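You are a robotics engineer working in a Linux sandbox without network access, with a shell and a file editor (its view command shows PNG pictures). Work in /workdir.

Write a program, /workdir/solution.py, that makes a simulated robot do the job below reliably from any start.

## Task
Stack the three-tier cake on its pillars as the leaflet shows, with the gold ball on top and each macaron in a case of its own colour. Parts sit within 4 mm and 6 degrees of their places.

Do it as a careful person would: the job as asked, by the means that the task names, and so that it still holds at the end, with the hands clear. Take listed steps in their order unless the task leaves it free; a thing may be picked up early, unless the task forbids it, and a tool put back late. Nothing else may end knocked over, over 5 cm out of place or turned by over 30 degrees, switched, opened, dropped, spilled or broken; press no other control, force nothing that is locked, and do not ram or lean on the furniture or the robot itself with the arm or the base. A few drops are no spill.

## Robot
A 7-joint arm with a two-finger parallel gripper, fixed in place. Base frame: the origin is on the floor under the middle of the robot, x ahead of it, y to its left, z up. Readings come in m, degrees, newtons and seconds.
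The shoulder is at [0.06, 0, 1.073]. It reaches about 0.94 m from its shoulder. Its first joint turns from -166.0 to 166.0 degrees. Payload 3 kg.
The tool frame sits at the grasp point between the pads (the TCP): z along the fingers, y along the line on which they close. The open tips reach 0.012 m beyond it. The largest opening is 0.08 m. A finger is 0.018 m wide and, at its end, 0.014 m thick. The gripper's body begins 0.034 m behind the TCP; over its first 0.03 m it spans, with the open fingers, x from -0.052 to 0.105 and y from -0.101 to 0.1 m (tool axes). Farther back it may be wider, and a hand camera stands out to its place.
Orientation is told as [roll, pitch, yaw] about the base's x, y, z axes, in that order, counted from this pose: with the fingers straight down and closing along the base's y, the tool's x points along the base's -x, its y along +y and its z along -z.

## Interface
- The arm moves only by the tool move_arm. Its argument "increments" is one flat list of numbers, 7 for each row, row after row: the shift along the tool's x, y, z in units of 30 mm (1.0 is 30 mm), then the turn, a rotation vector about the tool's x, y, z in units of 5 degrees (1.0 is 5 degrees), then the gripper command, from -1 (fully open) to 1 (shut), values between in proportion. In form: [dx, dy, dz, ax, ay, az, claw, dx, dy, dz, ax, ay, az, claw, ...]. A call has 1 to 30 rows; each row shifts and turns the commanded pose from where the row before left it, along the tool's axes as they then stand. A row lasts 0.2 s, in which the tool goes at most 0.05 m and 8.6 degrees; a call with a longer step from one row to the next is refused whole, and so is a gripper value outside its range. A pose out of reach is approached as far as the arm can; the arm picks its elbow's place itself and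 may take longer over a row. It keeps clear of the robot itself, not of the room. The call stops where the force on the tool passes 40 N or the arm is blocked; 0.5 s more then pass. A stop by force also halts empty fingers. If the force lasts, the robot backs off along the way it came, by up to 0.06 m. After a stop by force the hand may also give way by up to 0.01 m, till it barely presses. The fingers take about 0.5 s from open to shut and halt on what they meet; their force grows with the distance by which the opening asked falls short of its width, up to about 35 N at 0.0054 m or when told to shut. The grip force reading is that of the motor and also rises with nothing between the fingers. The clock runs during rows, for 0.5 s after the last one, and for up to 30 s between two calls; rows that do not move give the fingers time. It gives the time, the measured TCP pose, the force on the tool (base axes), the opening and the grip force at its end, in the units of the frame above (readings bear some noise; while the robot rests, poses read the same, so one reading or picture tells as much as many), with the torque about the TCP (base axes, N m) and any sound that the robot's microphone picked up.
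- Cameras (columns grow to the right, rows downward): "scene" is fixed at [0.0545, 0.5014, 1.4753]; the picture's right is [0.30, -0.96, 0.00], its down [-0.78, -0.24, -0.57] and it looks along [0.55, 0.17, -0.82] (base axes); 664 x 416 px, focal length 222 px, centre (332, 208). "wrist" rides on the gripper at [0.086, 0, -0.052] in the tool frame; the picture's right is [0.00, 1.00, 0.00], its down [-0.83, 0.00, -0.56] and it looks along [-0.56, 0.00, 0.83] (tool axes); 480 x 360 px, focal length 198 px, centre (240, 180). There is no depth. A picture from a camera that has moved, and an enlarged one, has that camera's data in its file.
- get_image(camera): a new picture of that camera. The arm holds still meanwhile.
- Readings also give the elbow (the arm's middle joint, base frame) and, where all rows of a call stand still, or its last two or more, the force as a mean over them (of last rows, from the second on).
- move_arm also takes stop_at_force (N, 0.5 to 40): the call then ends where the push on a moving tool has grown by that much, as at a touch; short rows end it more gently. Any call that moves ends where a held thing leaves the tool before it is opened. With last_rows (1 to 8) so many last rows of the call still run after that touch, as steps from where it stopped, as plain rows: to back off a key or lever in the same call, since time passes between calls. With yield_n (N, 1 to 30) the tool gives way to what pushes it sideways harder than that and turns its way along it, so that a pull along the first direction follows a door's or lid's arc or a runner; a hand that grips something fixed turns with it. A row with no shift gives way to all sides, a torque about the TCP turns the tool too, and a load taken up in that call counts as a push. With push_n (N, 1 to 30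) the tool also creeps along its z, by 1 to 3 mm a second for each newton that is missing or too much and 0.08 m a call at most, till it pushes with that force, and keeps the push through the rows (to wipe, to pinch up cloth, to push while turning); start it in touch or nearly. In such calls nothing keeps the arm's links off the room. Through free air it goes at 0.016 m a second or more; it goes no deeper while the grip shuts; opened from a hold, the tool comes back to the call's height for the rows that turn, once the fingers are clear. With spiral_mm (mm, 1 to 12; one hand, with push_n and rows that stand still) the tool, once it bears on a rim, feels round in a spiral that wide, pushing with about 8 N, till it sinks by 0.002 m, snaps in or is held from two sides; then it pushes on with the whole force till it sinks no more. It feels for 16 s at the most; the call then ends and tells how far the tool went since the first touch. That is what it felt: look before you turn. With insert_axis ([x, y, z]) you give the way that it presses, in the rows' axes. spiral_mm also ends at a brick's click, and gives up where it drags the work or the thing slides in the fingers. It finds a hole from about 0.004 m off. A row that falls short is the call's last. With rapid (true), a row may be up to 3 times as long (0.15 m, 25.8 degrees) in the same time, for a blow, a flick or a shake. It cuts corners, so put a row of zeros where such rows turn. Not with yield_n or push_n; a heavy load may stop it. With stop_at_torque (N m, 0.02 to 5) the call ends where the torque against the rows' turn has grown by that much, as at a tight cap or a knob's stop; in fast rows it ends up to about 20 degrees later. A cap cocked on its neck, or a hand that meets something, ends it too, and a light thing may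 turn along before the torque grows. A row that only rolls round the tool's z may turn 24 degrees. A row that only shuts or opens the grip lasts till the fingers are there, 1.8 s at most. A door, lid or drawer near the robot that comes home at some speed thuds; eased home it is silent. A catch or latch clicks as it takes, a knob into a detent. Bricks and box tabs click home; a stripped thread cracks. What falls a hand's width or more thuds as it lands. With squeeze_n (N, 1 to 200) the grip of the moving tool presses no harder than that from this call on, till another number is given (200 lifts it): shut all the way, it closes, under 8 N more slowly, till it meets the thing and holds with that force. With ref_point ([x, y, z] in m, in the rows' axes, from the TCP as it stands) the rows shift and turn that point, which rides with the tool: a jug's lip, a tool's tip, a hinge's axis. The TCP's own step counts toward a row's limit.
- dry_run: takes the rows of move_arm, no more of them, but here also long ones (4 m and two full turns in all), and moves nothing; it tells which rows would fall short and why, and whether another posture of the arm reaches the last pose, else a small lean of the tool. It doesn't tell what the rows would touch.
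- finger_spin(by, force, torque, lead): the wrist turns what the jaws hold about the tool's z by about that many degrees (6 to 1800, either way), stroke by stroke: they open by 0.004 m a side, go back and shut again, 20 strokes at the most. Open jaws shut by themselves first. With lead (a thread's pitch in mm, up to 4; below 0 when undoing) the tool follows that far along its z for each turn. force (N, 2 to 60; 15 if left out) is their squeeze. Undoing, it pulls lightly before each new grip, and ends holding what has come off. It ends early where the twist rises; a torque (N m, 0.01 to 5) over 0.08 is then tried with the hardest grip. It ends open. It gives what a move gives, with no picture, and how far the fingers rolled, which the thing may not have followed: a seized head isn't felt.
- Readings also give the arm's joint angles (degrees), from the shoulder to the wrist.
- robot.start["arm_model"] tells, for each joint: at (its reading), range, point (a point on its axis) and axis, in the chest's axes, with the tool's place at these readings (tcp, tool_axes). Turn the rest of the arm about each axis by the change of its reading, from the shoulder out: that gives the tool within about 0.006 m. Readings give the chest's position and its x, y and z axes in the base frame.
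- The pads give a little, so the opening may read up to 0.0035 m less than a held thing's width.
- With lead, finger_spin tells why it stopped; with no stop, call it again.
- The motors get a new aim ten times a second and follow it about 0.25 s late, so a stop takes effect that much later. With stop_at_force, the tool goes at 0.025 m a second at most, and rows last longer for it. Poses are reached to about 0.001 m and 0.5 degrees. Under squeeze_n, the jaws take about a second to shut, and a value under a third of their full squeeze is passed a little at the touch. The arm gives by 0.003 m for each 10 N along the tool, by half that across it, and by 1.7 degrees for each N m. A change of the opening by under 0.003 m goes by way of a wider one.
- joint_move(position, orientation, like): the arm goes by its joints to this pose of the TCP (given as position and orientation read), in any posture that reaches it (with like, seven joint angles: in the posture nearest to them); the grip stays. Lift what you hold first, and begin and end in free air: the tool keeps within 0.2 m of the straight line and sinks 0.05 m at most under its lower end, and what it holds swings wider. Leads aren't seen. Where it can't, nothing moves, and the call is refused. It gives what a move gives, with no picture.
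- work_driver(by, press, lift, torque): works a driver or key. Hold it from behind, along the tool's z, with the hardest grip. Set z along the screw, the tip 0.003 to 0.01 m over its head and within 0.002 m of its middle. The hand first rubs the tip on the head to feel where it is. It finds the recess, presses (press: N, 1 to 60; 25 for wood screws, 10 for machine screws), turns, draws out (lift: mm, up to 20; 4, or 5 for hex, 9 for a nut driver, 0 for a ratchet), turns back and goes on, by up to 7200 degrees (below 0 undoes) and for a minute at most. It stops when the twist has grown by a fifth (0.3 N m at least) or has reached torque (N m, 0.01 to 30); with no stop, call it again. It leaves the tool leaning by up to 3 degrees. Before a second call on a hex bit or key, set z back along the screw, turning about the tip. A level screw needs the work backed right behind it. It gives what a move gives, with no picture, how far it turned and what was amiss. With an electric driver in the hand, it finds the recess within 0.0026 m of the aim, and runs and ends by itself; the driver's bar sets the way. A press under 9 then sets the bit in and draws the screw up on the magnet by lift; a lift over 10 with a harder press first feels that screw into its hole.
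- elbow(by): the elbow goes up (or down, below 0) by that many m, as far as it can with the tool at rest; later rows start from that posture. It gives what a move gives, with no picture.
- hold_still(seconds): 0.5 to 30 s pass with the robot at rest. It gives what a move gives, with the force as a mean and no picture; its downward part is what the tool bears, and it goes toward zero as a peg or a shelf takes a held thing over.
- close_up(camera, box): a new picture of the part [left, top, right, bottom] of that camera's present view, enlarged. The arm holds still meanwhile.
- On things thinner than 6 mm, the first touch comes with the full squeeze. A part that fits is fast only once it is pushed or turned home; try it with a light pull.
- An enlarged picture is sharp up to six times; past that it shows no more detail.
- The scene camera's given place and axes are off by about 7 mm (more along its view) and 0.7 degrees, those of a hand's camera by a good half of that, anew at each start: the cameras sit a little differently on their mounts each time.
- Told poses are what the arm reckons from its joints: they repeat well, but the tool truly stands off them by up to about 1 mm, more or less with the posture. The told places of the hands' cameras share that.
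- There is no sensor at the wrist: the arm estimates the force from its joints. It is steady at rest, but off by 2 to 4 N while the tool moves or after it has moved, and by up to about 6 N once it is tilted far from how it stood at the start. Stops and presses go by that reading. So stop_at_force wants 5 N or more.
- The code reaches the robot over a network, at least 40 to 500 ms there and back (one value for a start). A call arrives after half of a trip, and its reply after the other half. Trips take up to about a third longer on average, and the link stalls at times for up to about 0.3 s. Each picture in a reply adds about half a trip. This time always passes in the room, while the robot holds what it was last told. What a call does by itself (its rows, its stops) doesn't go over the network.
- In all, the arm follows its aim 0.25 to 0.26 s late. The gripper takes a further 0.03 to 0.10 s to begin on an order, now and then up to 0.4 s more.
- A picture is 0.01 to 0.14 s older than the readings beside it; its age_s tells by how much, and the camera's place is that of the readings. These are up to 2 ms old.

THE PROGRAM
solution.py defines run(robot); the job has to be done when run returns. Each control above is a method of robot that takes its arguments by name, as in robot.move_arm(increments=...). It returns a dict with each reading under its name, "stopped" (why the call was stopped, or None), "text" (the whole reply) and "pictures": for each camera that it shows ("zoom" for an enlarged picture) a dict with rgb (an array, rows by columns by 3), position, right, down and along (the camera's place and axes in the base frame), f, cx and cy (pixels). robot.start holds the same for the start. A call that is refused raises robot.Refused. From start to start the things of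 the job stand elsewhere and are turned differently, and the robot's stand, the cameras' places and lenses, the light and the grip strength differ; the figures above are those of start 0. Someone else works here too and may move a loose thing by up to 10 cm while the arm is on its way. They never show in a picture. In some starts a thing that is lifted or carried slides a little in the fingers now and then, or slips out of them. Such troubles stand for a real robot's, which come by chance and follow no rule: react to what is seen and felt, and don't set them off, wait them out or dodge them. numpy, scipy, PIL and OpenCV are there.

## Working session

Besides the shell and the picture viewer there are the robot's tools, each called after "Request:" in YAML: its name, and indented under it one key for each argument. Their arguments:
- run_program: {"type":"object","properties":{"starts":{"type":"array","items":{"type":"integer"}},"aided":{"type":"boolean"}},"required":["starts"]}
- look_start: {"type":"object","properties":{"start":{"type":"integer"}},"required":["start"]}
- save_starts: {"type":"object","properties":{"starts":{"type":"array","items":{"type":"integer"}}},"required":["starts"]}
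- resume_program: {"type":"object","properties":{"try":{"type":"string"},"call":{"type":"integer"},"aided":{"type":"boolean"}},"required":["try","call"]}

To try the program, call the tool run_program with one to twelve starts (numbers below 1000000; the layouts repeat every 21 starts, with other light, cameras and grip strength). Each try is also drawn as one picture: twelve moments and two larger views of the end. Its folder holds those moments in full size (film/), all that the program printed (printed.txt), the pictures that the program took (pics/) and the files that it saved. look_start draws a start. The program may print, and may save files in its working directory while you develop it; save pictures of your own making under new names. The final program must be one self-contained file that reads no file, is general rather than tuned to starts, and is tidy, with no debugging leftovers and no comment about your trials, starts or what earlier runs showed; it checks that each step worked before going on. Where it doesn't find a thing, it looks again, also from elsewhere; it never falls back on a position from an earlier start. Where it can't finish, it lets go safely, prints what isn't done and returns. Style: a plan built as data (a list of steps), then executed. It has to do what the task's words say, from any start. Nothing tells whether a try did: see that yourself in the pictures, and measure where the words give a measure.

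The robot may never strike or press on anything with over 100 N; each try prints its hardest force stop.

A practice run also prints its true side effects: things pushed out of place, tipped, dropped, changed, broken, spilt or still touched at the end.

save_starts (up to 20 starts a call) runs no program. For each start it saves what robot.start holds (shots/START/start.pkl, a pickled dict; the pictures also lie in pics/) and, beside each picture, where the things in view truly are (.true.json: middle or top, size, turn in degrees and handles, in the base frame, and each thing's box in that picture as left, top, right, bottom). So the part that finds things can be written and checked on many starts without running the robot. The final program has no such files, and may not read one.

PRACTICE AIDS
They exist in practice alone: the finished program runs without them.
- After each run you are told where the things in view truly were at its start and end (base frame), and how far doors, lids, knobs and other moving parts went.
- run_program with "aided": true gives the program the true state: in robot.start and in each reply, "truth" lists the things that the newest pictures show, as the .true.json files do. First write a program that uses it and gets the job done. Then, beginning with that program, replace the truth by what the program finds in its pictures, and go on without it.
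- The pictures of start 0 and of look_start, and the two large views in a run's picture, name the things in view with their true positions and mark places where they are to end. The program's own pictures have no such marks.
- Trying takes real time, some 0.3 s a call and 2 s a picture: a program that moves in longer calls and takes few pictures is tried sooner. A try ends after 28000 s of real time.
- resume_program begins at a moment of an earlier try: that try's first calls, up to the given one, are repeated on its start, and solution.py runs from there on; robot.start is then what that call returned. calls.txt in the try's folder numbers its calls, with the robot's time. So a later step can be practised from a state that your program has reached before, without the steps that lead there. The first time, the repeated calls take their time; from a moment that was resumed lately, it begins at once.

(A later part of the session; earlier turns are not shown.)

```bash
cd /workdir; cat src/10_head.py src/15_solids.py src/20_vision.py
```

```text
"""Stacks the three-tier cake in the leaflet's order.

The hand camera is calibrated on the bottom tier's sockets, every part is measured just before it is
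gripped and again in the hand, and every placing is felt home and then checked in a picture.
Lengths are in metres, angles in degrees, and a part's origin is the middle of its underside.
"""
import itertools
from dataclasses import dataclass

import cv2
import numpy as np
from scipy.ndimage import gaussian_filter1d
from scipy.optimize import least_squares
from scipy.spatial.transform import Rotation

X, Y, Z = np.eye(3)

USUAL_COUNTER_HEIGHT = 0.74
SHOULDER = np.array([0.06, 0.0, 1.073])
FINGER_TIP, FULL_OPENING, CEILING = 0.012, 0.08, 1.13


class Trouble(Exception):
    """An attempt at a step has failed."""


class NoWay(Trouble):
    """The arm can't get to a pose."""


class Slipped(Trouble):
    """The held part has left the fingers."""


# ---------------------------------------------------------------------------------------- geometry

def unit(v):
    return v / np.maximum(np.linalg.norm(v, axis=-1, keepdims=True), 1e-12)


def flat(v):
    return np.asarray(v) * [1.0, 1.0, 0.0]


def heading(angle):
    a = np.radians(angle)
    return np.stack([np.cos(a), np.sin(a), np.zeros_like(a)], axis=-1)


def bearing(v):
    return np.degrees(np.arctan2(v[..., 1], v[..., 0]))


def wrap(angle, period=360.0):
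    return (angle + period / 2) % period - period / 2


def turn(axis, angle=1.0):
    return Rotation.from_rotvec(np.radians(angle) * np.asarray(axis, float)).as_matrix()


def turn_vector(R):
    return np.degrees(Rotation.from_matrix(R).as_rotvec())


def angle_between(a, b):
    return float(np.degrees(np.arccos(np.clip(unit(a) @ unit(b), -1.0, 1.0))))


def swing(a, b):
    """The smallest rotation that takes direction a to direction b."""
    return turn(unit(np.cross(a, b)), angle_between(a, b))


FINGERS_DOWN = np.diag([-1.0, 1.0, -1.0])


def hand_axes(yaw, pitch=0.0):
    """Fingers down and turned by yaw; a positive pitch raises the camera's side."""
    return turn(Z, yaw) @ FINGERS_DOWN @ turn(Y, pitch)


class Pose:
    def __init__(self, p=(0.0, 0.0, 0.0), R=np.eye(3)):
        self.p, self.R = np.array(p, float), np.array(R, float)

    def __matmul__(self, other):
        return Pose(self.p + self.R @ other.p, self.R @ other.R)

    def __call__(self, points):
        return np.asarray(points) @ self.R.T + self.p

    @property
    def inverse(self):
        return Pose(-self.R.T @ self.p, self.R.T)

    @property
    def axis(self):
        return self.R[:, 2]

    @property
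    def yaw(self):
        return float(bearing(swing(self.axis, Z) @ self.R[:, 0]))

    @property
    def lean(self):
        return angle_between(self.axis, Z)

    def shifted(self, shift):
        return Pose(self.p + shift, self.R)

    def turned(self, R, pivot):
        return Pose(pivot + R @ (self.p - pivot), R @ self.R)

    def toward(self, other, share):
        return Pose(self.p + share * (other.p - self.p), self.R @ turn(turn_vector(self.R.T @ other.R), share))

    def gap(self, other):
        """Distance and angle to another pose."""
        return float(np.linalg.norm(other.p - self.p)), float(np.linalg.norm(turn_vector(self.R.T @ other.R)))


def upright(p, yaw=0.0):
    return Pose(p, turn(Z, yaw))


def circle(radius, z=0.0, count=48):
    return radius * heading(np.arange(count) * 360.0 / count) + z * Z


def span(reach, step):
    return np.arange(-np.floor(reach / step), np.floor(reach / step) + 1) * step


def apart(a, b):
    return float(np.linalg.norm(flat(a - b)))


CAMERA = Pose([0.086, 0.0, -0.052], np.array([[0, 1, 0], [-0.8274, 0, -0.5616], [-0.5616, 0, 0.8274]]).T)


def camera_at(position, axes):
    """The tool pose that puts the hand camera at a position."""
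    return Pose(position - axes @ CAMERA.p, axes)


# ------------------------------------------------------------------------------------------ solids

def signed_distance(beyond):
    return np.sqrt(np.square(np.maximum(beyond, 0)).sum(axis=0)) + np.minimum(np.max(beyond, axis=0), 0)


class Drum:
    """A cylinder round a pose's upright, with rounded edges."""

    def __init__(self, pose, radius, bottom, top, rounding=0.0):
        self.centre, self.axis, self.rounding = pose((bottom + top) / 2 * Z), pose.axis, rounding
        self.radius, self.half = radius - rounding, (top - bottom) / 2 - rounding
        self.size = np.hypot(radius, (top - bottom) / 2)

    def distance(self, points):
        d = points - self.centre
        along = d @ self.axis
        out = np.sqrt(np.maximum(np.einsum("...k,...k", d, d) - along ** 2, 0))
        return signed_distance(np.array([out - self.radius, np.abs(along) - self.half])) - self.rounding


class Block:
    def __init__(self, pose, low, high):
        self.centre, self.axes = pose(np.add(low, high) / 2), pose.R
        self.half = np.subtract(high, low) / 2
        self.size = np.linalg.norm(self.half)

    def distance(self, points):
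        return signed_distance(np.moveaxis(np.abs((points - self.centre) @ self.axes) - self.half, -1, 0))


def clearance(points, solids, enough=0.06):
    """The least distance from the solids of each set of points (the last two axes), up to enough."""
    sets = points.reshape(-1, *points.shape[-2:])
    least = np.full(len(sets), enough)
    low, high = sets.min(axis=1), sets.max(axis=1)
    for solid in solids:
        near = np.linalg.norm(solid.centre - np.clip(solid.centre, low, high), axis=1) < solid.size + enough
        if near.any():
            least[near] = np.minimum(least[near], solid.distance(sets[near]).min(axis=1))
    return least.reshape(points.shape[:-2])


def hidden(points, eye, solids, margin=-0.0007):
    """Whether the line of sight to each point comes nearer than the margin to a solid."""
    shares = np.linspace(0.0, 0.95, 40) ** 1.6
    return clearance(points[:, None] + shares[:, None] * (eye - points)[:, None], solids, 0.01) < margin


def box_skin(xs, ys, zs, spacing):
    axes = [np.linspace(lo, hi, max(2, int(np.ceil((hi - lo) / spacing)) + 1)) for lo, hi in (xs, ys, zs)]
    grid = np.array(list(itertools.product(*axes)))
    return grid[((grid == grid.min(axis=0)) | (grid == grid.max(axis=0))).any(axis=1)]


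HAND_SKIN = np.vstack([
    box_skin((-0.019, 0.019), (-0.1, 0.1), (-0.046, -0.034), 0.0125),
    box_skin((-0.031, 0.031), (-0.103, 0.103), (-0.12, -0.075), 0.035),
    box_skin((-0.024, 0.024), (-0.102, 0.102), (-0.075, -0.06), 0.03),
    box_skin((-0.053, -0.028), (-0.016, 0.016), (-0.085, -0.044), 0.016),
    box_skin((0.072, 0.11), (-0.016, 0.016), (-0.083, -0.046), 0.019),
    box_skin((0.03, 0.072), (-0.006, 0.006), (-0.095, -0.07), 0.02),
    box_skin((-0.045, 0.045), (-0.1, 0.1), (-0.17, -0.12), 0.05),
])
FINGER_PROFILE = [(0.012, 0.0, 0.014), (0.003, 0.0, 0.014), (-0.006, 0.0, 0.014),
                  (-0.015, 0.011, 0.021), (-0.024, 0.01, 0.026), (-0.034, 0.01, 0.026)]


def finger_skin(opening):
    return np.array([(x, side * (opening / 2 + y), z) for z, inner, outer in FINGER_PROFILE
                     for y in (inner, outer) for x in (-0.009, 0.0, 0.009) for side in (-1, 1)])


# ------------------------------------------------------------------------------------------ vision

TINTS = {"pink": (-19.0, 0.12, 19.0), "teal": (182.0, 0.22, 22.0), "yellow": (48.0, 0.24, 13.0),
         "gold": (44.0, 0.24, 24.0), "blue": (232.0, 0.3, 30.0), "wood": (32.0, 0.11, 14.0)}


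class Lens:
    """What is known of a camera beyond its told data: how it sits, and the counter's colour in it."""

    def __init__(self, white):
        self.mount, self.white = Pose(), np.array(white, np.float32)


class View:
    def __init__(self, picture, lens, opening=None):
        left, _, right = np.linalg.svd(np.column_stack([picture[k] for k in ("right", "down", "along")]))
        self.told, self.lens, self.opening = Pose(picture["position"], left @ right), lens, opening
        self.f, self.centre = picture["f"], np.array([picture["cx"], picture["cy"]]) - 0.5
        self.rgb = np.asarray(picture["rgb"], np.float32)
        self.size = np.array(self.rgb.shape[1::-1])
        self.channels = {}

    @property
    def pose(self):
        return self.told @ self.lens.mount

    @property
    def tool(self):
        return self.told @ CAMERA.inverse

    def project(self, points):
        local = self.pose.inverse(points)
        return self.centre + self.f * local[..., :2] / np.maximum(local[..., 2:], 1e-3)

    def ray(self, pixels):
        xy = (np.asarray(pixels) - self.centre) / self.f
        return unit(np.concatenate([xy, np.ones_like(xy[..., :1])], axis=-1) @ self.pose.R.T)

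    def pixel_size(self, point):
        return max(float(self.pose.inverse(point)[2]), 0.01) / self.f

    def channel(self, name):
        if name not in self.channels:
            self.channels[name] = self.work_out(name).astype(np.float32)
        return self.channels[name]

    def work_out(self, name):
        if name == "free":
            return self.clear_of_hand()
        colour = self.rgb / self.lens.white
        r, g, b = np.moveaxis(colour / (colour.sum(axis=2, keepdims=True) + 0.15), 2, 0)
        if name == "light":
            return np.log(colour.mean(axis=2) + 0.12)
        if name == "warm":
            return (colour[..., 0] - colour[..., 2]) / 2
        if name == "colour":
            return np.dstack([self.channel("light"), 3 * (r - g), 3 * (g - b)])
        hue, fullness, spread = TINTS[name]
        u, v = r - (g + b) / 2, 0.866 * (g - b)
        off = wrap(np.degrees(np.arctan2(v, u)) - hue) / spread
        share = np.hypot(u, v) / fullness
        return np.minimum(share, 1.0) * np.exp(-off ** 4 - (share / 2.8) ** 8)

    def clear_of_hand(self):
        mask = np.ones(self.rgb.shape[:2], np.uint8)
        if self.opening is not None:
            pieces = [[(x, side * (self.opening / 2 + y), z) for x in (-0.011, 0.011) for z, inner, outer in pair
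                       for y in (inner + 0.0005, outer + 0.0015)]
                      for pair in zip(FINGER_PROFILE, FINGER_PROFILE[1:]) for side in (-1, 1)]
            pieces.append(list(itertools.product((-0.02, 0.021), (-0.1, 0.1), (-0.033, -0.06))))
            for piece in pieces:
                cv2.fillConvexPoly(mask, cv2.convexHull(np.int32(self.project(self.tool(piece)))), 0)
        return mask

    def sample(self, name, pixels, border=cv2.BORDER_REPLICATE):
        grid = np.float32(pixels).reshape(len(pixels), -1, 2)
        values = cv2.remap(self.channel(name), grid, None, cv2.INTER_LINEAR, borderMode=border)
        return values.reshape(pixels.shape[:-1] + values.shape[2:])

    def shows(self, pixels):
        return self.sample("free", pixels, cv2.BORDER_CONSTANT) > 0.99


class Map:
    """A level grid on which pictures are laid out as seen from straight above."""

    def __init__(self, centre, half, step):
        self.step = step
        ticks = np.arange(-half, half + step / 2, step)
        self.points = np.dstack([*np.meshgrid(ticks, ticks), np.zeros((len(ticks),) * 2)]) + centre

    def draw(self, view, channel):
        """A channel of a view, and where the view shows the grid at all."""
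        pixels = view.project(self.points)
        return view.sample(channel, pixels), view.shows(pixels).astype(np.float32)

    def ring(self, inner, outer):
        """A kernel that averages over a ring."""
        reach = int(outer / self.step) + 2
        r = np.hypot(*np.mgrid[-reach:reach + 1, -reach:reach + 1]) * self.step
        kernel = np.clip(np.minimum(r - inner if inner else 1.0, outer - r) / self.step + 0.5, 0, 1)
        return np.float32(kernel / kernel.sum())

    def mean(self, image, inner, outer):
        return cv2.filter2D(np.float32(image), -1, self.ring(inner, outer), borderType=cv2.BORDER_CONSTANT)

    def bar(self, image, yaw, length, width):
        """Averages over a rectangle."""
        ticks = span(np.hypot(length, width) / 2 + self.step, self.step)
        along, across, _ = np.moveaxis(np.abs(np.dstack(np.meshgrid(ticks, ticks, [0.0])) @ turn(Z, yaw)), 2, 0)
        kernel = np.clip(np.minimum(length / 2 - along, width / 2 - across) / self.step + 0.5, 0, 1)
        return cv2.filter2D(np.float32(image), -1, np.float32(kernel / kernel.sum()), borderType=cv2.BORDER_CONSTANT)

    def fetched(self, image, offset):
        """Gives each cell the value found at an offset from it."""
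        shift = np.float32([[1, 0, -offset[0] / self.step], [0, 1, -offset[1] / self.step]])
        return cv2.warpAffine(np.float32(image), shift, image.shape[::-1])

    def peaks(self, scores, least, spacing, most):
        """The best places in a stack of scores, each with the number of its layer."""
        score, found = np.max(scores, axis=0), []
        while len(found) < most and score.max() > least:
            row, column = np.unravel_index(score.argmax(), score.shape)
            found.append((self.points[row, column], int(np.argmax([layer[row, column] for layer in scores]))))
            cv2.circle(score, (int(column), int(row)), int(spacing / self.step), -1.0, -1)
        return found


@dataclass
class Edge:
    """Points of a model's edge in one view; the channel falls along the normals, or is colour and just changes."""
    view: View
    points: np.ndarray
    normals: np.ndarray
    channel: str

    def where(self, keep):
        return Edge(self.view, self.points[keep], self.normals[keep], self.channel)


def revolved(profile, count=60):
    return np.vstack([circle(radius, z, count) for radius, z in profile])


def outline_edge(view, pose, body, channel, count=90):
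    """The outline of a convex body."""
    pixels = view.project(pose(body))
    order = cv2.convexHull(np.float32(pixels), returnPoints=False)[:, 0]
    order = np.append(order, order[0])
    sides = np.diff(pixels[order], axis=0)
    marks = np.concatenate([[0.0], np.cumsum(np.linalg.norm(sides, axis=1))])
    places = (np.arange(count) + 0.5) / count * marks[-1]
    points = np.column_stack([np.interp(places, marks, body[order, k]) for k in range(3)])
    return Edge(view, points, unit(sides[np.searchsorted(marks, places) - 1][:, ::-1] * [1, -1]), channel)


def circle_edge(view, pose, centre, radius, channel, falls=1, count=48):
    """A circle round a model's upright; the channel falls outward (1) or inward (-1)."""
    out = circle(1.0, 0.0, count)
    points = centre + radius * out
    pixels = view.project(pose(points))
    normals = unit((view.project(pose(points + 1e-4 * np.cross(Z, out))) - pixels)[:, ::-1] * [1, -1])
    sign = np.sign(np.sum(normals * (view.project(pose(points + 1e-4 * out)) - pixels), axis=1))
    return Edge(view, points, falls * sign[:, None] * normals, channel)


def step_across(edge, pixels, gap):
    """How strongly the picture changes across an edge, for any number of placings of it."""
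    before, after = (edge.view.sample(edge.channel, pixels + side * gap * edge.normals) for side in (-1, 1))
    return np.linalg.norm(before - after, axis=-1) if edge.channel == "colour" else before - after


def trace(edge, pose, reach):
    """Looks across an edge for where the picture has it: the pixels found and their weights."""
    view, size = edge.view, edge.view.pixel_size(pose(edge.points).mean(axis=0))
    pixels = view.project(pose(edge.points))
    span = max(reach / size, 2.5)
    ticks = np.arange(-int(2 * span) - 6, int(2 * span) + 7) / 2
    lines = pixels[:, None] + ticks[:, None] * edge.normals[:, None]
    along = (edge.normals[:, ::-1] * [1, -1])[:, None]
    profile = sum(view.sample(edge.channel, lines + k * along) for k in (-2, -1, 0, 1, 2)) / 5
    slope = -2 * gaussian_filter1d(profile, 2.4, axis=1, order=1, mode="nearest")
    slope = np.linalg.norm(slope, axis=2) if edge.channel == "colour" else slope
    peaked = (slope >= np.roll(slope, 1, axis=1)) & (slope >= np.roll(slope, -1, axis=1)) & (np.abs(ticks) <= span)
    worth = np.sqrt(np.maximum(slope, 0)) * np.exp(-0.5 * (ticks / span) ** 2) * peaked
    best, rows = np.clip(worth.argmax(axis=1), 1, len(ticks) - 2), np.arange(len(pixels))
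    a, b, c = (slope[rows, best + k] for k in (-1, 0, 1))
    offsets = ticks[best] + np.clip(0.25 * (a - c) / np.minimum(a - 2 * b + c, -1e-9), -0.25, 0.25)
    found = pixels + offsets[:, None] * edge.normals
    weights = np.clip((b - 0.004) / 0.03, 0, 1) * (worth.max(axis=1) > 0) * view.shows(found)
    return found, weights, size


def misses(pose, traces):
    """Weighted distances, in millimetres, between a model's edges and those traced."""
    return np.concatenate([1e3 * size * np.sqrt(weights)
                           * np.sum((edge.view.project(pose(edge.points)) - found) * edge.normals, axis=1)
                           for edge, (found, weights, size) in traces])


class Gauge:
    """Measures a shape's pose in some views, leaving out what the given solids or the shape itself hide.

    Changes of pose are shifts (mm) and turns (degrees) about the shape's middle, along a frame's axes.
    """

    def __init__(self, shape, views, solids=(), frame=np.eye(3)):
        self.shape, self.views, self.solids, self.frame = shape, views, list(solids), frame

    def changed(self, pose, change):
        return pose.turned(turn(self.frame @ change[3:]), pose(self.shape.middle)).shifted(self.frame @ change[:3] / 1e3)

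    def edges(self, pose):
        solids, edges = self.solids + self.shape.solids(pose), []
        for edge in (edge for view in self.views for edge in self.shape.edges(view, pose) if len(edge.points)):
            points = pose(edge.points)
            edges.append(edge.where(edge.view.shows(edge.view.project(points)) & ~hidden(points, edge.view.pose.p, solids)))
        return [edge for edge in edges if len(edge.points)]

    def contrast(self, pose, gap=0.0015):
        return sum(np.tanh(step_across(edge, edge.view.project(pose(edge.points)),
                                       max(gap / edge.view.pixel_size(pose.p), 1.0)) / 0.35).sum() for edge in self.edges(pose))

    def search(self, guess, ranges, gap):
        """The change out of a grid at which the edges meet the most contrast."""
        changes = np.array(list(itertools.product(*ranges)), float)
        turns = Rotation.from_rotvec(np.radians(changes[:, 3:] @ self.frame.T)).as_matrix()
        middle, score = guess(self.shape.middle), np.zeros(len(changes))
        for edge in self.edges(guess):
            edge = edge.where(slice(None, None, 2))
            arms = (guess(edge.points) - middle) @ turns.transpose(0, 2, 1)
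            pixels = edge.view.project(arms + (middle + changes[:, :3] @ self.frame.T / 1e3)[:, None])
            steps = step_across(edge, pixels, max(gap / edge.view.pixel_size(middle), 1.0))
            score += np.sum(np.tanh(steps / 0.35) * edge.view.shows(pixels), axis=1)
        return changes[score.argmax()]

    def fit(self, guess, spread, reaches=(0.003, 0.0015, 0.0008), start=np.zeros(6)):
        """The pose that fits best and the share of its edges found; spread is the doubt in the guess."""
        spread, change = np.array(spread, float), np.array(start, float)
        free = spread > 0

        def pose_of(values):
            change[free] = values
            return self.changed(guess, change)

        pose = pose_of(change[free])
        for reach in reaches:
            traces = [(edge, trace(edge, pose, reach)) for edge in self.edges(pose)]
            if sum(len(edge.points) for edge, _ in traces) < 20:
                return pose, 0.0
            near = 1e3 * max(0.25 * reach, 0.5 * min(size for _, (_, _, size) in traces))

            def residuals(values):
                d = misses(pose_of(values), traces) / near
                return np.concatenate([0.6 * np.sign(d) * np.sqrt(np.log1p(d * d)), values / spread[free]])

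            pose = pose_of(least_squares(residuals, change[free], max_nfev=12).x)
        met = [(weights > 0.15) & (np.abs(misses(pose, [(edge, (found, 1.0, size))])) < max(1e3 * size, 0.7))
               for edge, (found, weights, size) in traces]
        return pose, float(np.concatenate(met).mean())
```

```bash
cd /workdir; cat src/25_models.py src/30_motion.py
```

```text
# ------------------------------------------------------------------------------------------ shapes

def pinch(height, pitch, depth=0.003):
    """The hand in a part's frame, with the pads' middle on the part's axis."""
    axes = hand_axes(0.0, pitch)
    return Pose(height * Z - depth * axes[:, 2], axes)


class Shape:
    """A kind of thing.

    Drums (radius, bottom, top, rounding) enclose it, and turns about its axis leave it the same. A part is
    approached at an opening, held by one of its grips across its width, and may then be off by its play.
    """
    name, drums, turns = "", (), range(0, 360, 15)
    middle, size = np.zeros(3), 0.0
    grips, opening, width, squeeze = (), FULL_OPENING, 0.0, 200
    play, speed, hover, headroom = (2, 1, 4, 1.5, 6, 1.5), 0.18, 0.05, 0.022
    slides = (span(6, 2), [0], span(12, 1.5), [0], span(14, 2), [0])

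    def settled(self, grip):
        """What becomes of a grip once the fingers have shut."""
        return grip

    def solids(self, pose):
        return [Drum(pose, *drum) for drum in self.drums]

    @property
    def skin(self):
        return np.vstack([circle(radius - (rounding if z in (bottom, top) else 0), z, 24 if radius > 0.03 else 8)
                          for radius, bottom, top, rounding in self.drums
                          for z in np.linspace(bottom, top, 3 + int((top - bottom) / 0.02))])


class Macaron(Shape):
    RADIUS, HEIGHT = 0.0207, 0.024
    BODY = revolved([(0.0168, 0.0), (0.0198, 0.0035), (RADIUS, 0.007), (RADIUS, 0.017), (0.0198, 0.0205), (0.0168, HEIGHT)])
    drums, middle, size = [(RADIUS, 0.0, HEIGHT, 0.007)], HEIGHT / 2 * Z, 0.024
    grips = [pinch(0.0075 + 0.0127 * np.cos(np.radians(45 - abs(pitch))), pitch) for pitch in range(-50, 51, 10)]
    opening, width, squeeze, headroom = 0.058, 2 * RADIUS, 12, 0.09

    def __init__(self, colour):
        self.name, self.colour = f"{colour} macaron", colour

    def edges(self, view, pose):
        edges, eye = [outline_edge(view, pose, self.BODY, self.colour)], pose.inverse(view.pose.p) - self.middle
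        filling = circle_edge(view, pose, self.middle + np.sign(eye[2]) * 0.003 * Z, self.RADIUS, self.colour)
        sharp = view.pixel_size(pose.p) < 0.001
        return edges + [filling.where(sharp & (unit(flat(filling.points)) @ unit(eye) > 0.4))]


class Pillar(Shape):
    def __init__(self, name, radius, length, colour):
        self.name, self.radius, self.length, self.colour = name, radius, length, colour
        self.drums, self.middle, self.size = [(radius, 0.0, length, 0.003)], length / 2 * Z, length / 2
        self.body = revolved([(radius - 0.002, 0.0), (radius, 0.002), (radius, length - 0.002), (radius - 0.002, length)])
        self.grips = [pinch(length - 0.019 + abs(pitch) * 1e-4, pitch) for pitch in (0, -15, 15, -25, 25, -35, -45, -55, -65)]
        self.opening, self.width, self.squeeze = 2 * radius + 0.016, 2 * radius, 25

    def edges(self, view, pose):
        edges = [outline_edge(view, pose, self.body, "colour", 120)]
        if unit(view.pose.p - pose(self.length * Z)) @ pose.axis > 0.4:
            edges.append(circle_edge(view, pose, self.length * Z, self.radius - 0.002, "light", 1, 24))
        return edges


class Ball(Shape):
    RADIUS, CENTRE, STICK = 0.016, 0.056, 0.003
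    name, colour, middle, size = "gold ball", "gold", CENTRE * Z, 0.06
    drums = [(RADIUS, CENTRE - RADIUS, CENTRE + RADIUS, RADIUS), (STICK, 0.0, CENTRE, 0.002)]
    STICK_BODY = revolved([(0.001, 0.0), (STICK, 0.004), (STICK, CENTRE - RADIUS + 0.004)])
    grips = [pinch(0.056, pitch, 0.005) for pitch in range(0, -91, -10)]
    opening, width, squeeze, play = 0.05, 2 * RADIUS, 15, (2, 1, 3, 4, 8, 4)

    def edges(self, view, pose):
        eye = pose.inverse(view.pose.p) - self.middle
        share = self.RADIUS / np.linalg.norm(eye)
        rim = self.middle + self.RADIUS * circle(np.sqrt(1 - share ** 2), share, 60) @ swing(Z, eye).T
        return [outline_edge(view, pose, rim, "gold", 60), outline_edge(view, pose, self.STICK_BODY, "light", 60)]


class Tier(Shape):
    """A cake with gold-ringed sockets in its top."""
    turns = range(0, 360, 90)

    def __init__(self, name, radius, height, socket_circle, ring):
        self.name, self.radius, self.height, self.ring = name, radius, height, ring
        self.sockets = circle(socket_circle, height, 4 if socket_circle else 1)
        self.middle, self.drums = height / 2 * Z, [(socket_circle + 0.02, height - 0.001, height, 0.0)]

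    def socket_edges(self, view, pose):
        if unit(view.pose.p - pose(self.height * Z)) @ pose.axis < 0.3:
            return []
        return [circle_edge(view, pose, centre, radius, "warm", falls, 32)
                for centre in self.sockets for radius, falls in zip(self.ring, (-1, 1))]

    edges = socket_edges


class BottomTier(Tier):
    BOARD, BOARD_TOP = 0.148, 0.012
    CASE_CIRCLE, CASE_RADIUS, CASE_FLOOR, CASE_TOP = 0.1173, 0.025, 0.013, 0.0185

    def __init__(self, *measures):
        super().__init__(*measures)
        self.size = self.BOARD
        self.drums = [(self.BOARD, 0.0, self.BOARD_TOP, 0.0), (self.radius, 0.0, self.height, 0.003)]

    def edges(self, view, pose):
        board = revolved([(self.BOARD, 0.0), (self.BOARD, self.BOARD_TOP)], 180)
        return self.socket_edges(view, pose) + [outline_edge(view, pose, board, "gold", 160)]


class UpperTier(Tier):
    """A cake on a rimmed plate with four cups for feet."""
    RIM_BOTTOM, FLOOR, RIM_TOP, RIM_WALL, FOOT = 0.014, 0.018, 0.030, 0.003, 0.0115
    LEAN, HELD_LEAN = 18.0, 13.0
    opening, width, speed, hover, play = 0.012, 0.004, 0.12, 0.07, (6, 3, 4, 4, 4, 5)
    slides = (span(10, 2), span(2, 2), span(8, 2), span(8, 2), span(6, 3), [0])

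    def __init__(self, *measures, rim, foot_circle):
        super().__init__(*measures)
        self.rim, self.size, self.feet = rim, rim + 0.005, circle(foot_circle, 0.0, 4)
        self.drums = [(foot_circle + self.FOOT, 0.0, self.RIM_BOTTOM, 0.0), (rim, self.RIM_BOTTOM, self.RIM_TOP, 0.0),
                      (self.radius, self.RIM_BOTTOM, self.height, 0.003)]
        self.cake = revolved([(self.radius, self.FLOOR), (self.radius, self.height - 0.003), (self.radius - 0.003, self.height)], 90)
        self.grips = [upright(np.zeros(3), yaw) @ self.rim_grip(side) for yaw in range(0, 90, 15) for side in (0, 180)]

    def rim_grip(self, side):
        """The open hand astride the rim, leaning outward so that the inner finger clears the cake."""
        axes = turn(X, -self.LEAN) @ hand_axes(side)
        inner_edge = np.array([0.0, self.rim - self.RIM_WALL, self.RIM_TOP])
        return Pose(inner_edge + (self.opening / 2 - 0.0016) * np.cross(axes[:, 2], -X) - 0.003 * axes[:, 2], axes)

    def settled(self, grip):
        outward = unit(flat(grip.p))
        return grip.shifted(-0.002 * outward).turned(turn(np.cross(Z, outward), self.HELD_LEAN - self.LEAN), grip(0.004 * Z))

    def edges(self, view, pose):
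        wall = circle_edge(view, pose, self.RIM_BOTTOM * Z, self.rim, "colour", 1, 120)
        facing = np.sum(unit(flat(wall.points)) * unit(pose.inverse(view.pose.p) - wall.points), axis=1) > 0.25
        return self.socket_edges(view, pose) + [wall.where(facing)] + [
            circle_edge(view, pose, self.RIM_TOP * Z, radius, "light", falls, 120)
            for radius, falls in ((self.rim, 1), (self.rim - self.RIM_WALL, -1))]


class Feet(Shape):
    """The cups under an upper tier's plate."""

    def __init__(self, tier):
        self.tier, self.middle = tier, tier.middle
        self.foot = revolved([(tier.FOOT, 0.0), (tier.FOOT, tier.RIM_BOTTOM + 0.003)], 36)

    def solids(self, pose):
        return self.tier.solids(pose)[1:] + [Drum(pose @ Pose(foot), self.tier.FOOT, 0.0, 0.02) for foot in self.tier.feet]

    def edges(self, view, pose):
        return [outline_edge(view, pose, self.foot + foot, "colour", 60) for foot in self.tier.feet]


class Rack(Shape):
    """The wooden block that holds the pillars, long ones in one row and short ones in the other."""
    LOW, HIGH, FLOOR = (-0.112, -0.046, 0.0), (0.112, 0.046, 0.031), 0.006
    COLUMNS, ROW, BALL_HOLE = (-0.046, 0.0, 0.046, 0.092), 0.027, -0.093
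    name, middle, size = "rack", 0.03 * Z, 0.13

    def solids(self, pose):
        return [Block(pose, self.LOW, self.HIGH)]

    def edges(self, view, pose):
        return [outline_edge(view, pose, np.array(list(itertools.product(*zip(self.LOW, self.HIGH)))), "wood", 160)]

    def stock(self):
        return [(shape, Pose([x, side * self.ROW, self.FLOOR])) for shape, side in ((LONG, -1), (SHORT, 1)) for x in self.COLUMNS]


class Leaflet(Shape):
    """A leaning sheet: x runs along its foot and y up its face."""
    WIDTH, HEIGHT = 0.42, 0.33

    def solids(self, pose):
        return [Block(pose, (-self.WIDTH / 2, 0.0, -0.12), (self.WIDTH / 2, self.HEIGHT, 0.0))]

    def edges(self, view, pose):
        sheet = np.array([(x * self.WIDTH / 2, y, 0.0) for x in (-1, 1) for y in (0.008, 0.2)])
        edge = outline_edge(view, pose, sheet, "light", 200)
        return [edge.where(np.abs(edge.points[:, 0]) > self.WIDTH / 2 - 1e-6)]


MACARONS = {colour: Macaron(colour) for colour in ("pink", "teal", "yellow")}
LONG, SHORT = Pillar("long pillar", 0.008, 0.110, "white"), Pillar("short pillar", 0.007, 0.092, "gold")
BOTTOM = BottomTier("bottom tier", 0.09, 0.072, 0.0467, (0.0094, 0.0116))
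SOCKETS = Tier("sockets", 0.09, 0.072, 0.0467, (0.0094, 0.0116))
MIDDLE = UpperTier("middle tier", 0.059, 0.068, 0.034, (0.0084, 0.0106), rim=0.082, foot_circle=0.0467)
TOP = UpperTier("top tier", 0.0365, 0.060, 0.0, (0.0044, 0.0066), rim=0.058, foot_circle=0.034)
BALL, RACK, LEAFLET = Ball(), Rack(), Leaflet()


@dataclass(eq=False)
class Thing:
    shape: Shape
    pose: Pose

    @property
    def middle(self):
        return self.pose(self.shape.middle)

    @property
    def solids(self):
        return self.shape.solids(self.pose)


def solids_of(things):
    return [solid for thing in things for solid in thing.solids]


# -------------------------------------------------------------------------------------- kinematics

class Kinematics:
    """Estimates the elbow-up posture for tool poses, to rank them before the robot is asked."""

    LINK_RADIUS = 0.068

    def __init__(self, start):
        model, chest = start["arm_model"], np.array(start["chest position"])
        self.rest = np.radians(model["at"])
        self.points = np.array(model["point"]) + chest
        self.axes = unit(np.array(model["axis"]))
        self.tool = Pose(np.array(model["tcp"]) + chest, np.array(model["tool_axes"]).T)
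        self.low, self.high = np.radians(np.array(model["range"]) + [6.0, -6.0]).T
        self.low[3] = np.radians(38.0)

    def forward(self, q):
        R, t = np.tile(np.eye(3), (len(q), 1, 1)), np.zeros((len(q), 3))
        points, axes = [], []
        for j in range(7):
            points.append(R @ self.points[j] + t)
            axes.append(R @ self.axes[j])
            R = R @ Rotation.from_rotvec(np.outer(q[:, j] - self.rest[j], self.axes[j])).as_matrix()
            t = points[-1] - R @ self.points[j]
        return R @ self.tool.p + t, R @ self.tool.R, np.stack(points, axis=1), np.stack(axes, axis=1)

    def solve(self, poses):
        """Joint angles, whether each pose is reached, and points along the forearm and wrist."""
        goal_p, goal_R = np.array([p.p for p in poses]), np.array([p.R for p in poses])
        usual = np.radians([[azimuth(pose.p), 25.0, 0.0, 110.0, 0.0, 50.0, -twist(pose)] for pose in poses])
        q = np.clip(usual, self.low, self.high)
        weight = np.array([1.0, 1.0, 0.5, 1.0, 1.0, 1.0, 1.0])
        for _ in range(30):
            p, R, points, axes = self.forward(q)
            error = np.hstack([goal_p - p, 0.3 * Rotation.from_matrix(goal_R @ R.transpose(0, 2, 1)).as_rotvec()])
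            J = np.concatenate([np.cross(axes, p[:, None] - points), 0.3 * axes], axis=2) * weight[:, None]
            gain = np.linalg.solve(J.transpose(0, 2, 1) @ J + 4e-4 * np.eye(6), error[..., None])
            q = np.clip(q + np.clip((J @ gain)[..., 0] * weight, -0.3, 0.3), self.low, self.high)
        elbow, wrist, flange = points[:, 3], points[:, 4], p - 0.2 * R[:, :, 2]
        links = [elbow + share * (wrist - elbow) for share in (0.2, 0.4, 0.6, 0.8, 1.0)] + [flange]
        return np.degrees(q), np.linalg.norm(error, axis=1) < 0.002, np.stack(links, axis=1)

    def strain(self, q):
        """Grows as a posture nears a joint's limit, full stretch or the wrist's singular line."""
        room = np.minimum(q - np.degrees(self.low), np.degrees(self.high) - q)
        return (np.square(np.maximum(1 - room / 25, 0)).sum(axis=1)
                + np.square(np.maximum(1 - q[:, 5] / 25, 0)) + np.square(q[:, 4] / 110))


def azimuth(point):
    return float(bearing(point - SHOULDER))


def twist(pose):
    """The hand's turn against the line from the shoulder, within the wrist's range."""
    upright_axes = swing(pose.axis, -Z) @ pose.R
    return wrap(bearing(-upright_axes[:, 0]) - azimuth(pose.p) - 45.0) + 45.0


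def line(start, goal, step=0.02):
    """Poses on a straight way on which the wrist doesn't wind past its limits and a load stays level."""
    yaw = azimuth(goal.p) + twist(goal) - azimuth(start.p) - twist(start)
    unwound = Pose(goal.p, turn(Z, -yaw) @ goal.R)
    distance, angle = start.gap(unwound)
    count = max(1, int(np.ceil(max(distance / step, max(angle, abs(yaw)) / 10))))
    poses = [start.toward(unwound, k / count) for k in range(1, count + 1)]
    return [pose.turned(turn(Z, yaw * k / count), pose.p) for k, pose in enumerate(poses, 1)]


# --------------------------------------------------------------------------------------------- arm

class Arm:
    """Moves the tool along lists of poses and keeps track of the pose last commanded."""

    def __init__(self, robot):
        self.robot = robot
        self.kinematics = Kinematics(robot.start)
        self.claw = max(-1.0, 1 - 2 * robot.start["opening"] / FULL_OPENING)
        self.held_width = 0.0
        self.read(robot.start)
        self.aim, self.readings = self.pose, 1

    def read(self, reply):
        R = Rotation.from_euler("xyz", reply["orientation"], degrees=True).as_matrix()
        self.pose = Pose(reply["position"], R @ FINGERS_DOWN)
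        self.opening, self.force = reply["opening"], np.array(reply["ft_force"])

    def rows(self, path):
        return [float(v) for a, b in zip([self.aim] + path, path)
                for v in (*(a.R.T @ (b.p - a.p) / 0.03), *(turn_vector(a.R.T @ b.R) / 5), self.claw)]

    def can_follow(self, path):
        picks = np.unique(np.linspace(0, len(path) - 1, 30).round().astype(int))
        try:
            return "would fall short" not in self.robot.dry_run(increments=self.rows([path[k] for k in picks]))
        except self.robot.Refused:
            return False

    def paced(self, path, speed):
        """One pose for each row, starting and ending gently."""
        knots = [self.aim] + path
        efforts = [max(d / (0.2 * speed), a / min(8.0, 50 * speed), 1e-9)
                   for d, a in (p.gap(q) for p, q in zip(knots, path))]
        marks = np.concatenate([[0.0], np.cumsum(efforts)])
        count = int(np.ceil(marks[-1])) + (2 if marks[-1] > 1 else 0)
        pace = np.minimum(np.minimum(np.arange(1, count + 1), np.arange(count, 0, -1)), 2.5) if count > 3 else np.ones(count)
        places = np.interp(np.cumsum(pace) / pace.sum() * marks[-1], marks, np.arange(len(knots)))
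        legs = np.minimum(places.astype(int), len(path) - 1)
        return [knots[leg].toward(knots[leg + 1], place - leg) for leg, place in zip(legs, places)]

    def follow(self, path, speed=0.18, rest=0, **options):
        """Runs through the poses; gives the reason where the robot stopped early."""
        poses = self.paced(path, speed)
        poses += [poses[-1]] * rest
        for first in range(0, len(poses), 30):
            chunk = poses[first:first + 30]
            reply = self.robot.move_arm(increments=self.rows(chunk), **options)
            self.read(reply)
            self.aim, self.readings = (self.pose, 1) if reply["stopped"] else (chunk[-1], self.readings)
            if self.opening < 0.4 * self.held_width:
                raise Slipped("it slipped from the fingers")
            if reply["stopped"]:
                return reply["stopped"]
        self.readings = min(self.readings + 1, 4)
        self.aim = self.aim.toward(self.pose, 1.0 if self.aim.gap(self.pose)[0] > 0.004 else 1 / self.readings)
        return None

    def move(self, path, speed=0.18, rest=0):
        stopped = self.follow(path, speed, rest)
        if stopped:
            raise Trouble(f"the arm was stopped: {stopped}")

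    def touch(self, goal, force, speed=0.025):
        """Goes straight toward a pose and tells whether the tool met something first."""
        return self.follow([goal], speed, stop_at_force=force) is not None

    def jump(self, goal):
        like = self.kinematics.solve([goal])[0][0]
        angles = Rotation.from_matrix(goal.R @ FINGERS_DOWN).as_euler("xyz", degrees=True)
        try:
            reply = self.robot.joint_move(position=goal.p.tolist(), orientation=angles.tolist(), like=like.tolist())
        except self.robot.Refused as reason:
            raise Trouble(f"no posture reaches the pose: {reason}")
        self.read(reply)
        self.aim, self.readings = self.pose, 1
        if reply["stopped"]:
            raise Trouble(f"the arm was stopped: {reply['stopped']}")

    def set_opening(self, width, shift=np.zeros(3), **options):
        self.claw = float(np.clip(1 - 2 * width / FULL_OPENING, -1, 1))
        self.read(self.robot.move_arm(increments=self.rows([self.aim.shifted(shift)]), **options))
        self.aim = self.aim.shifted(shift)
```

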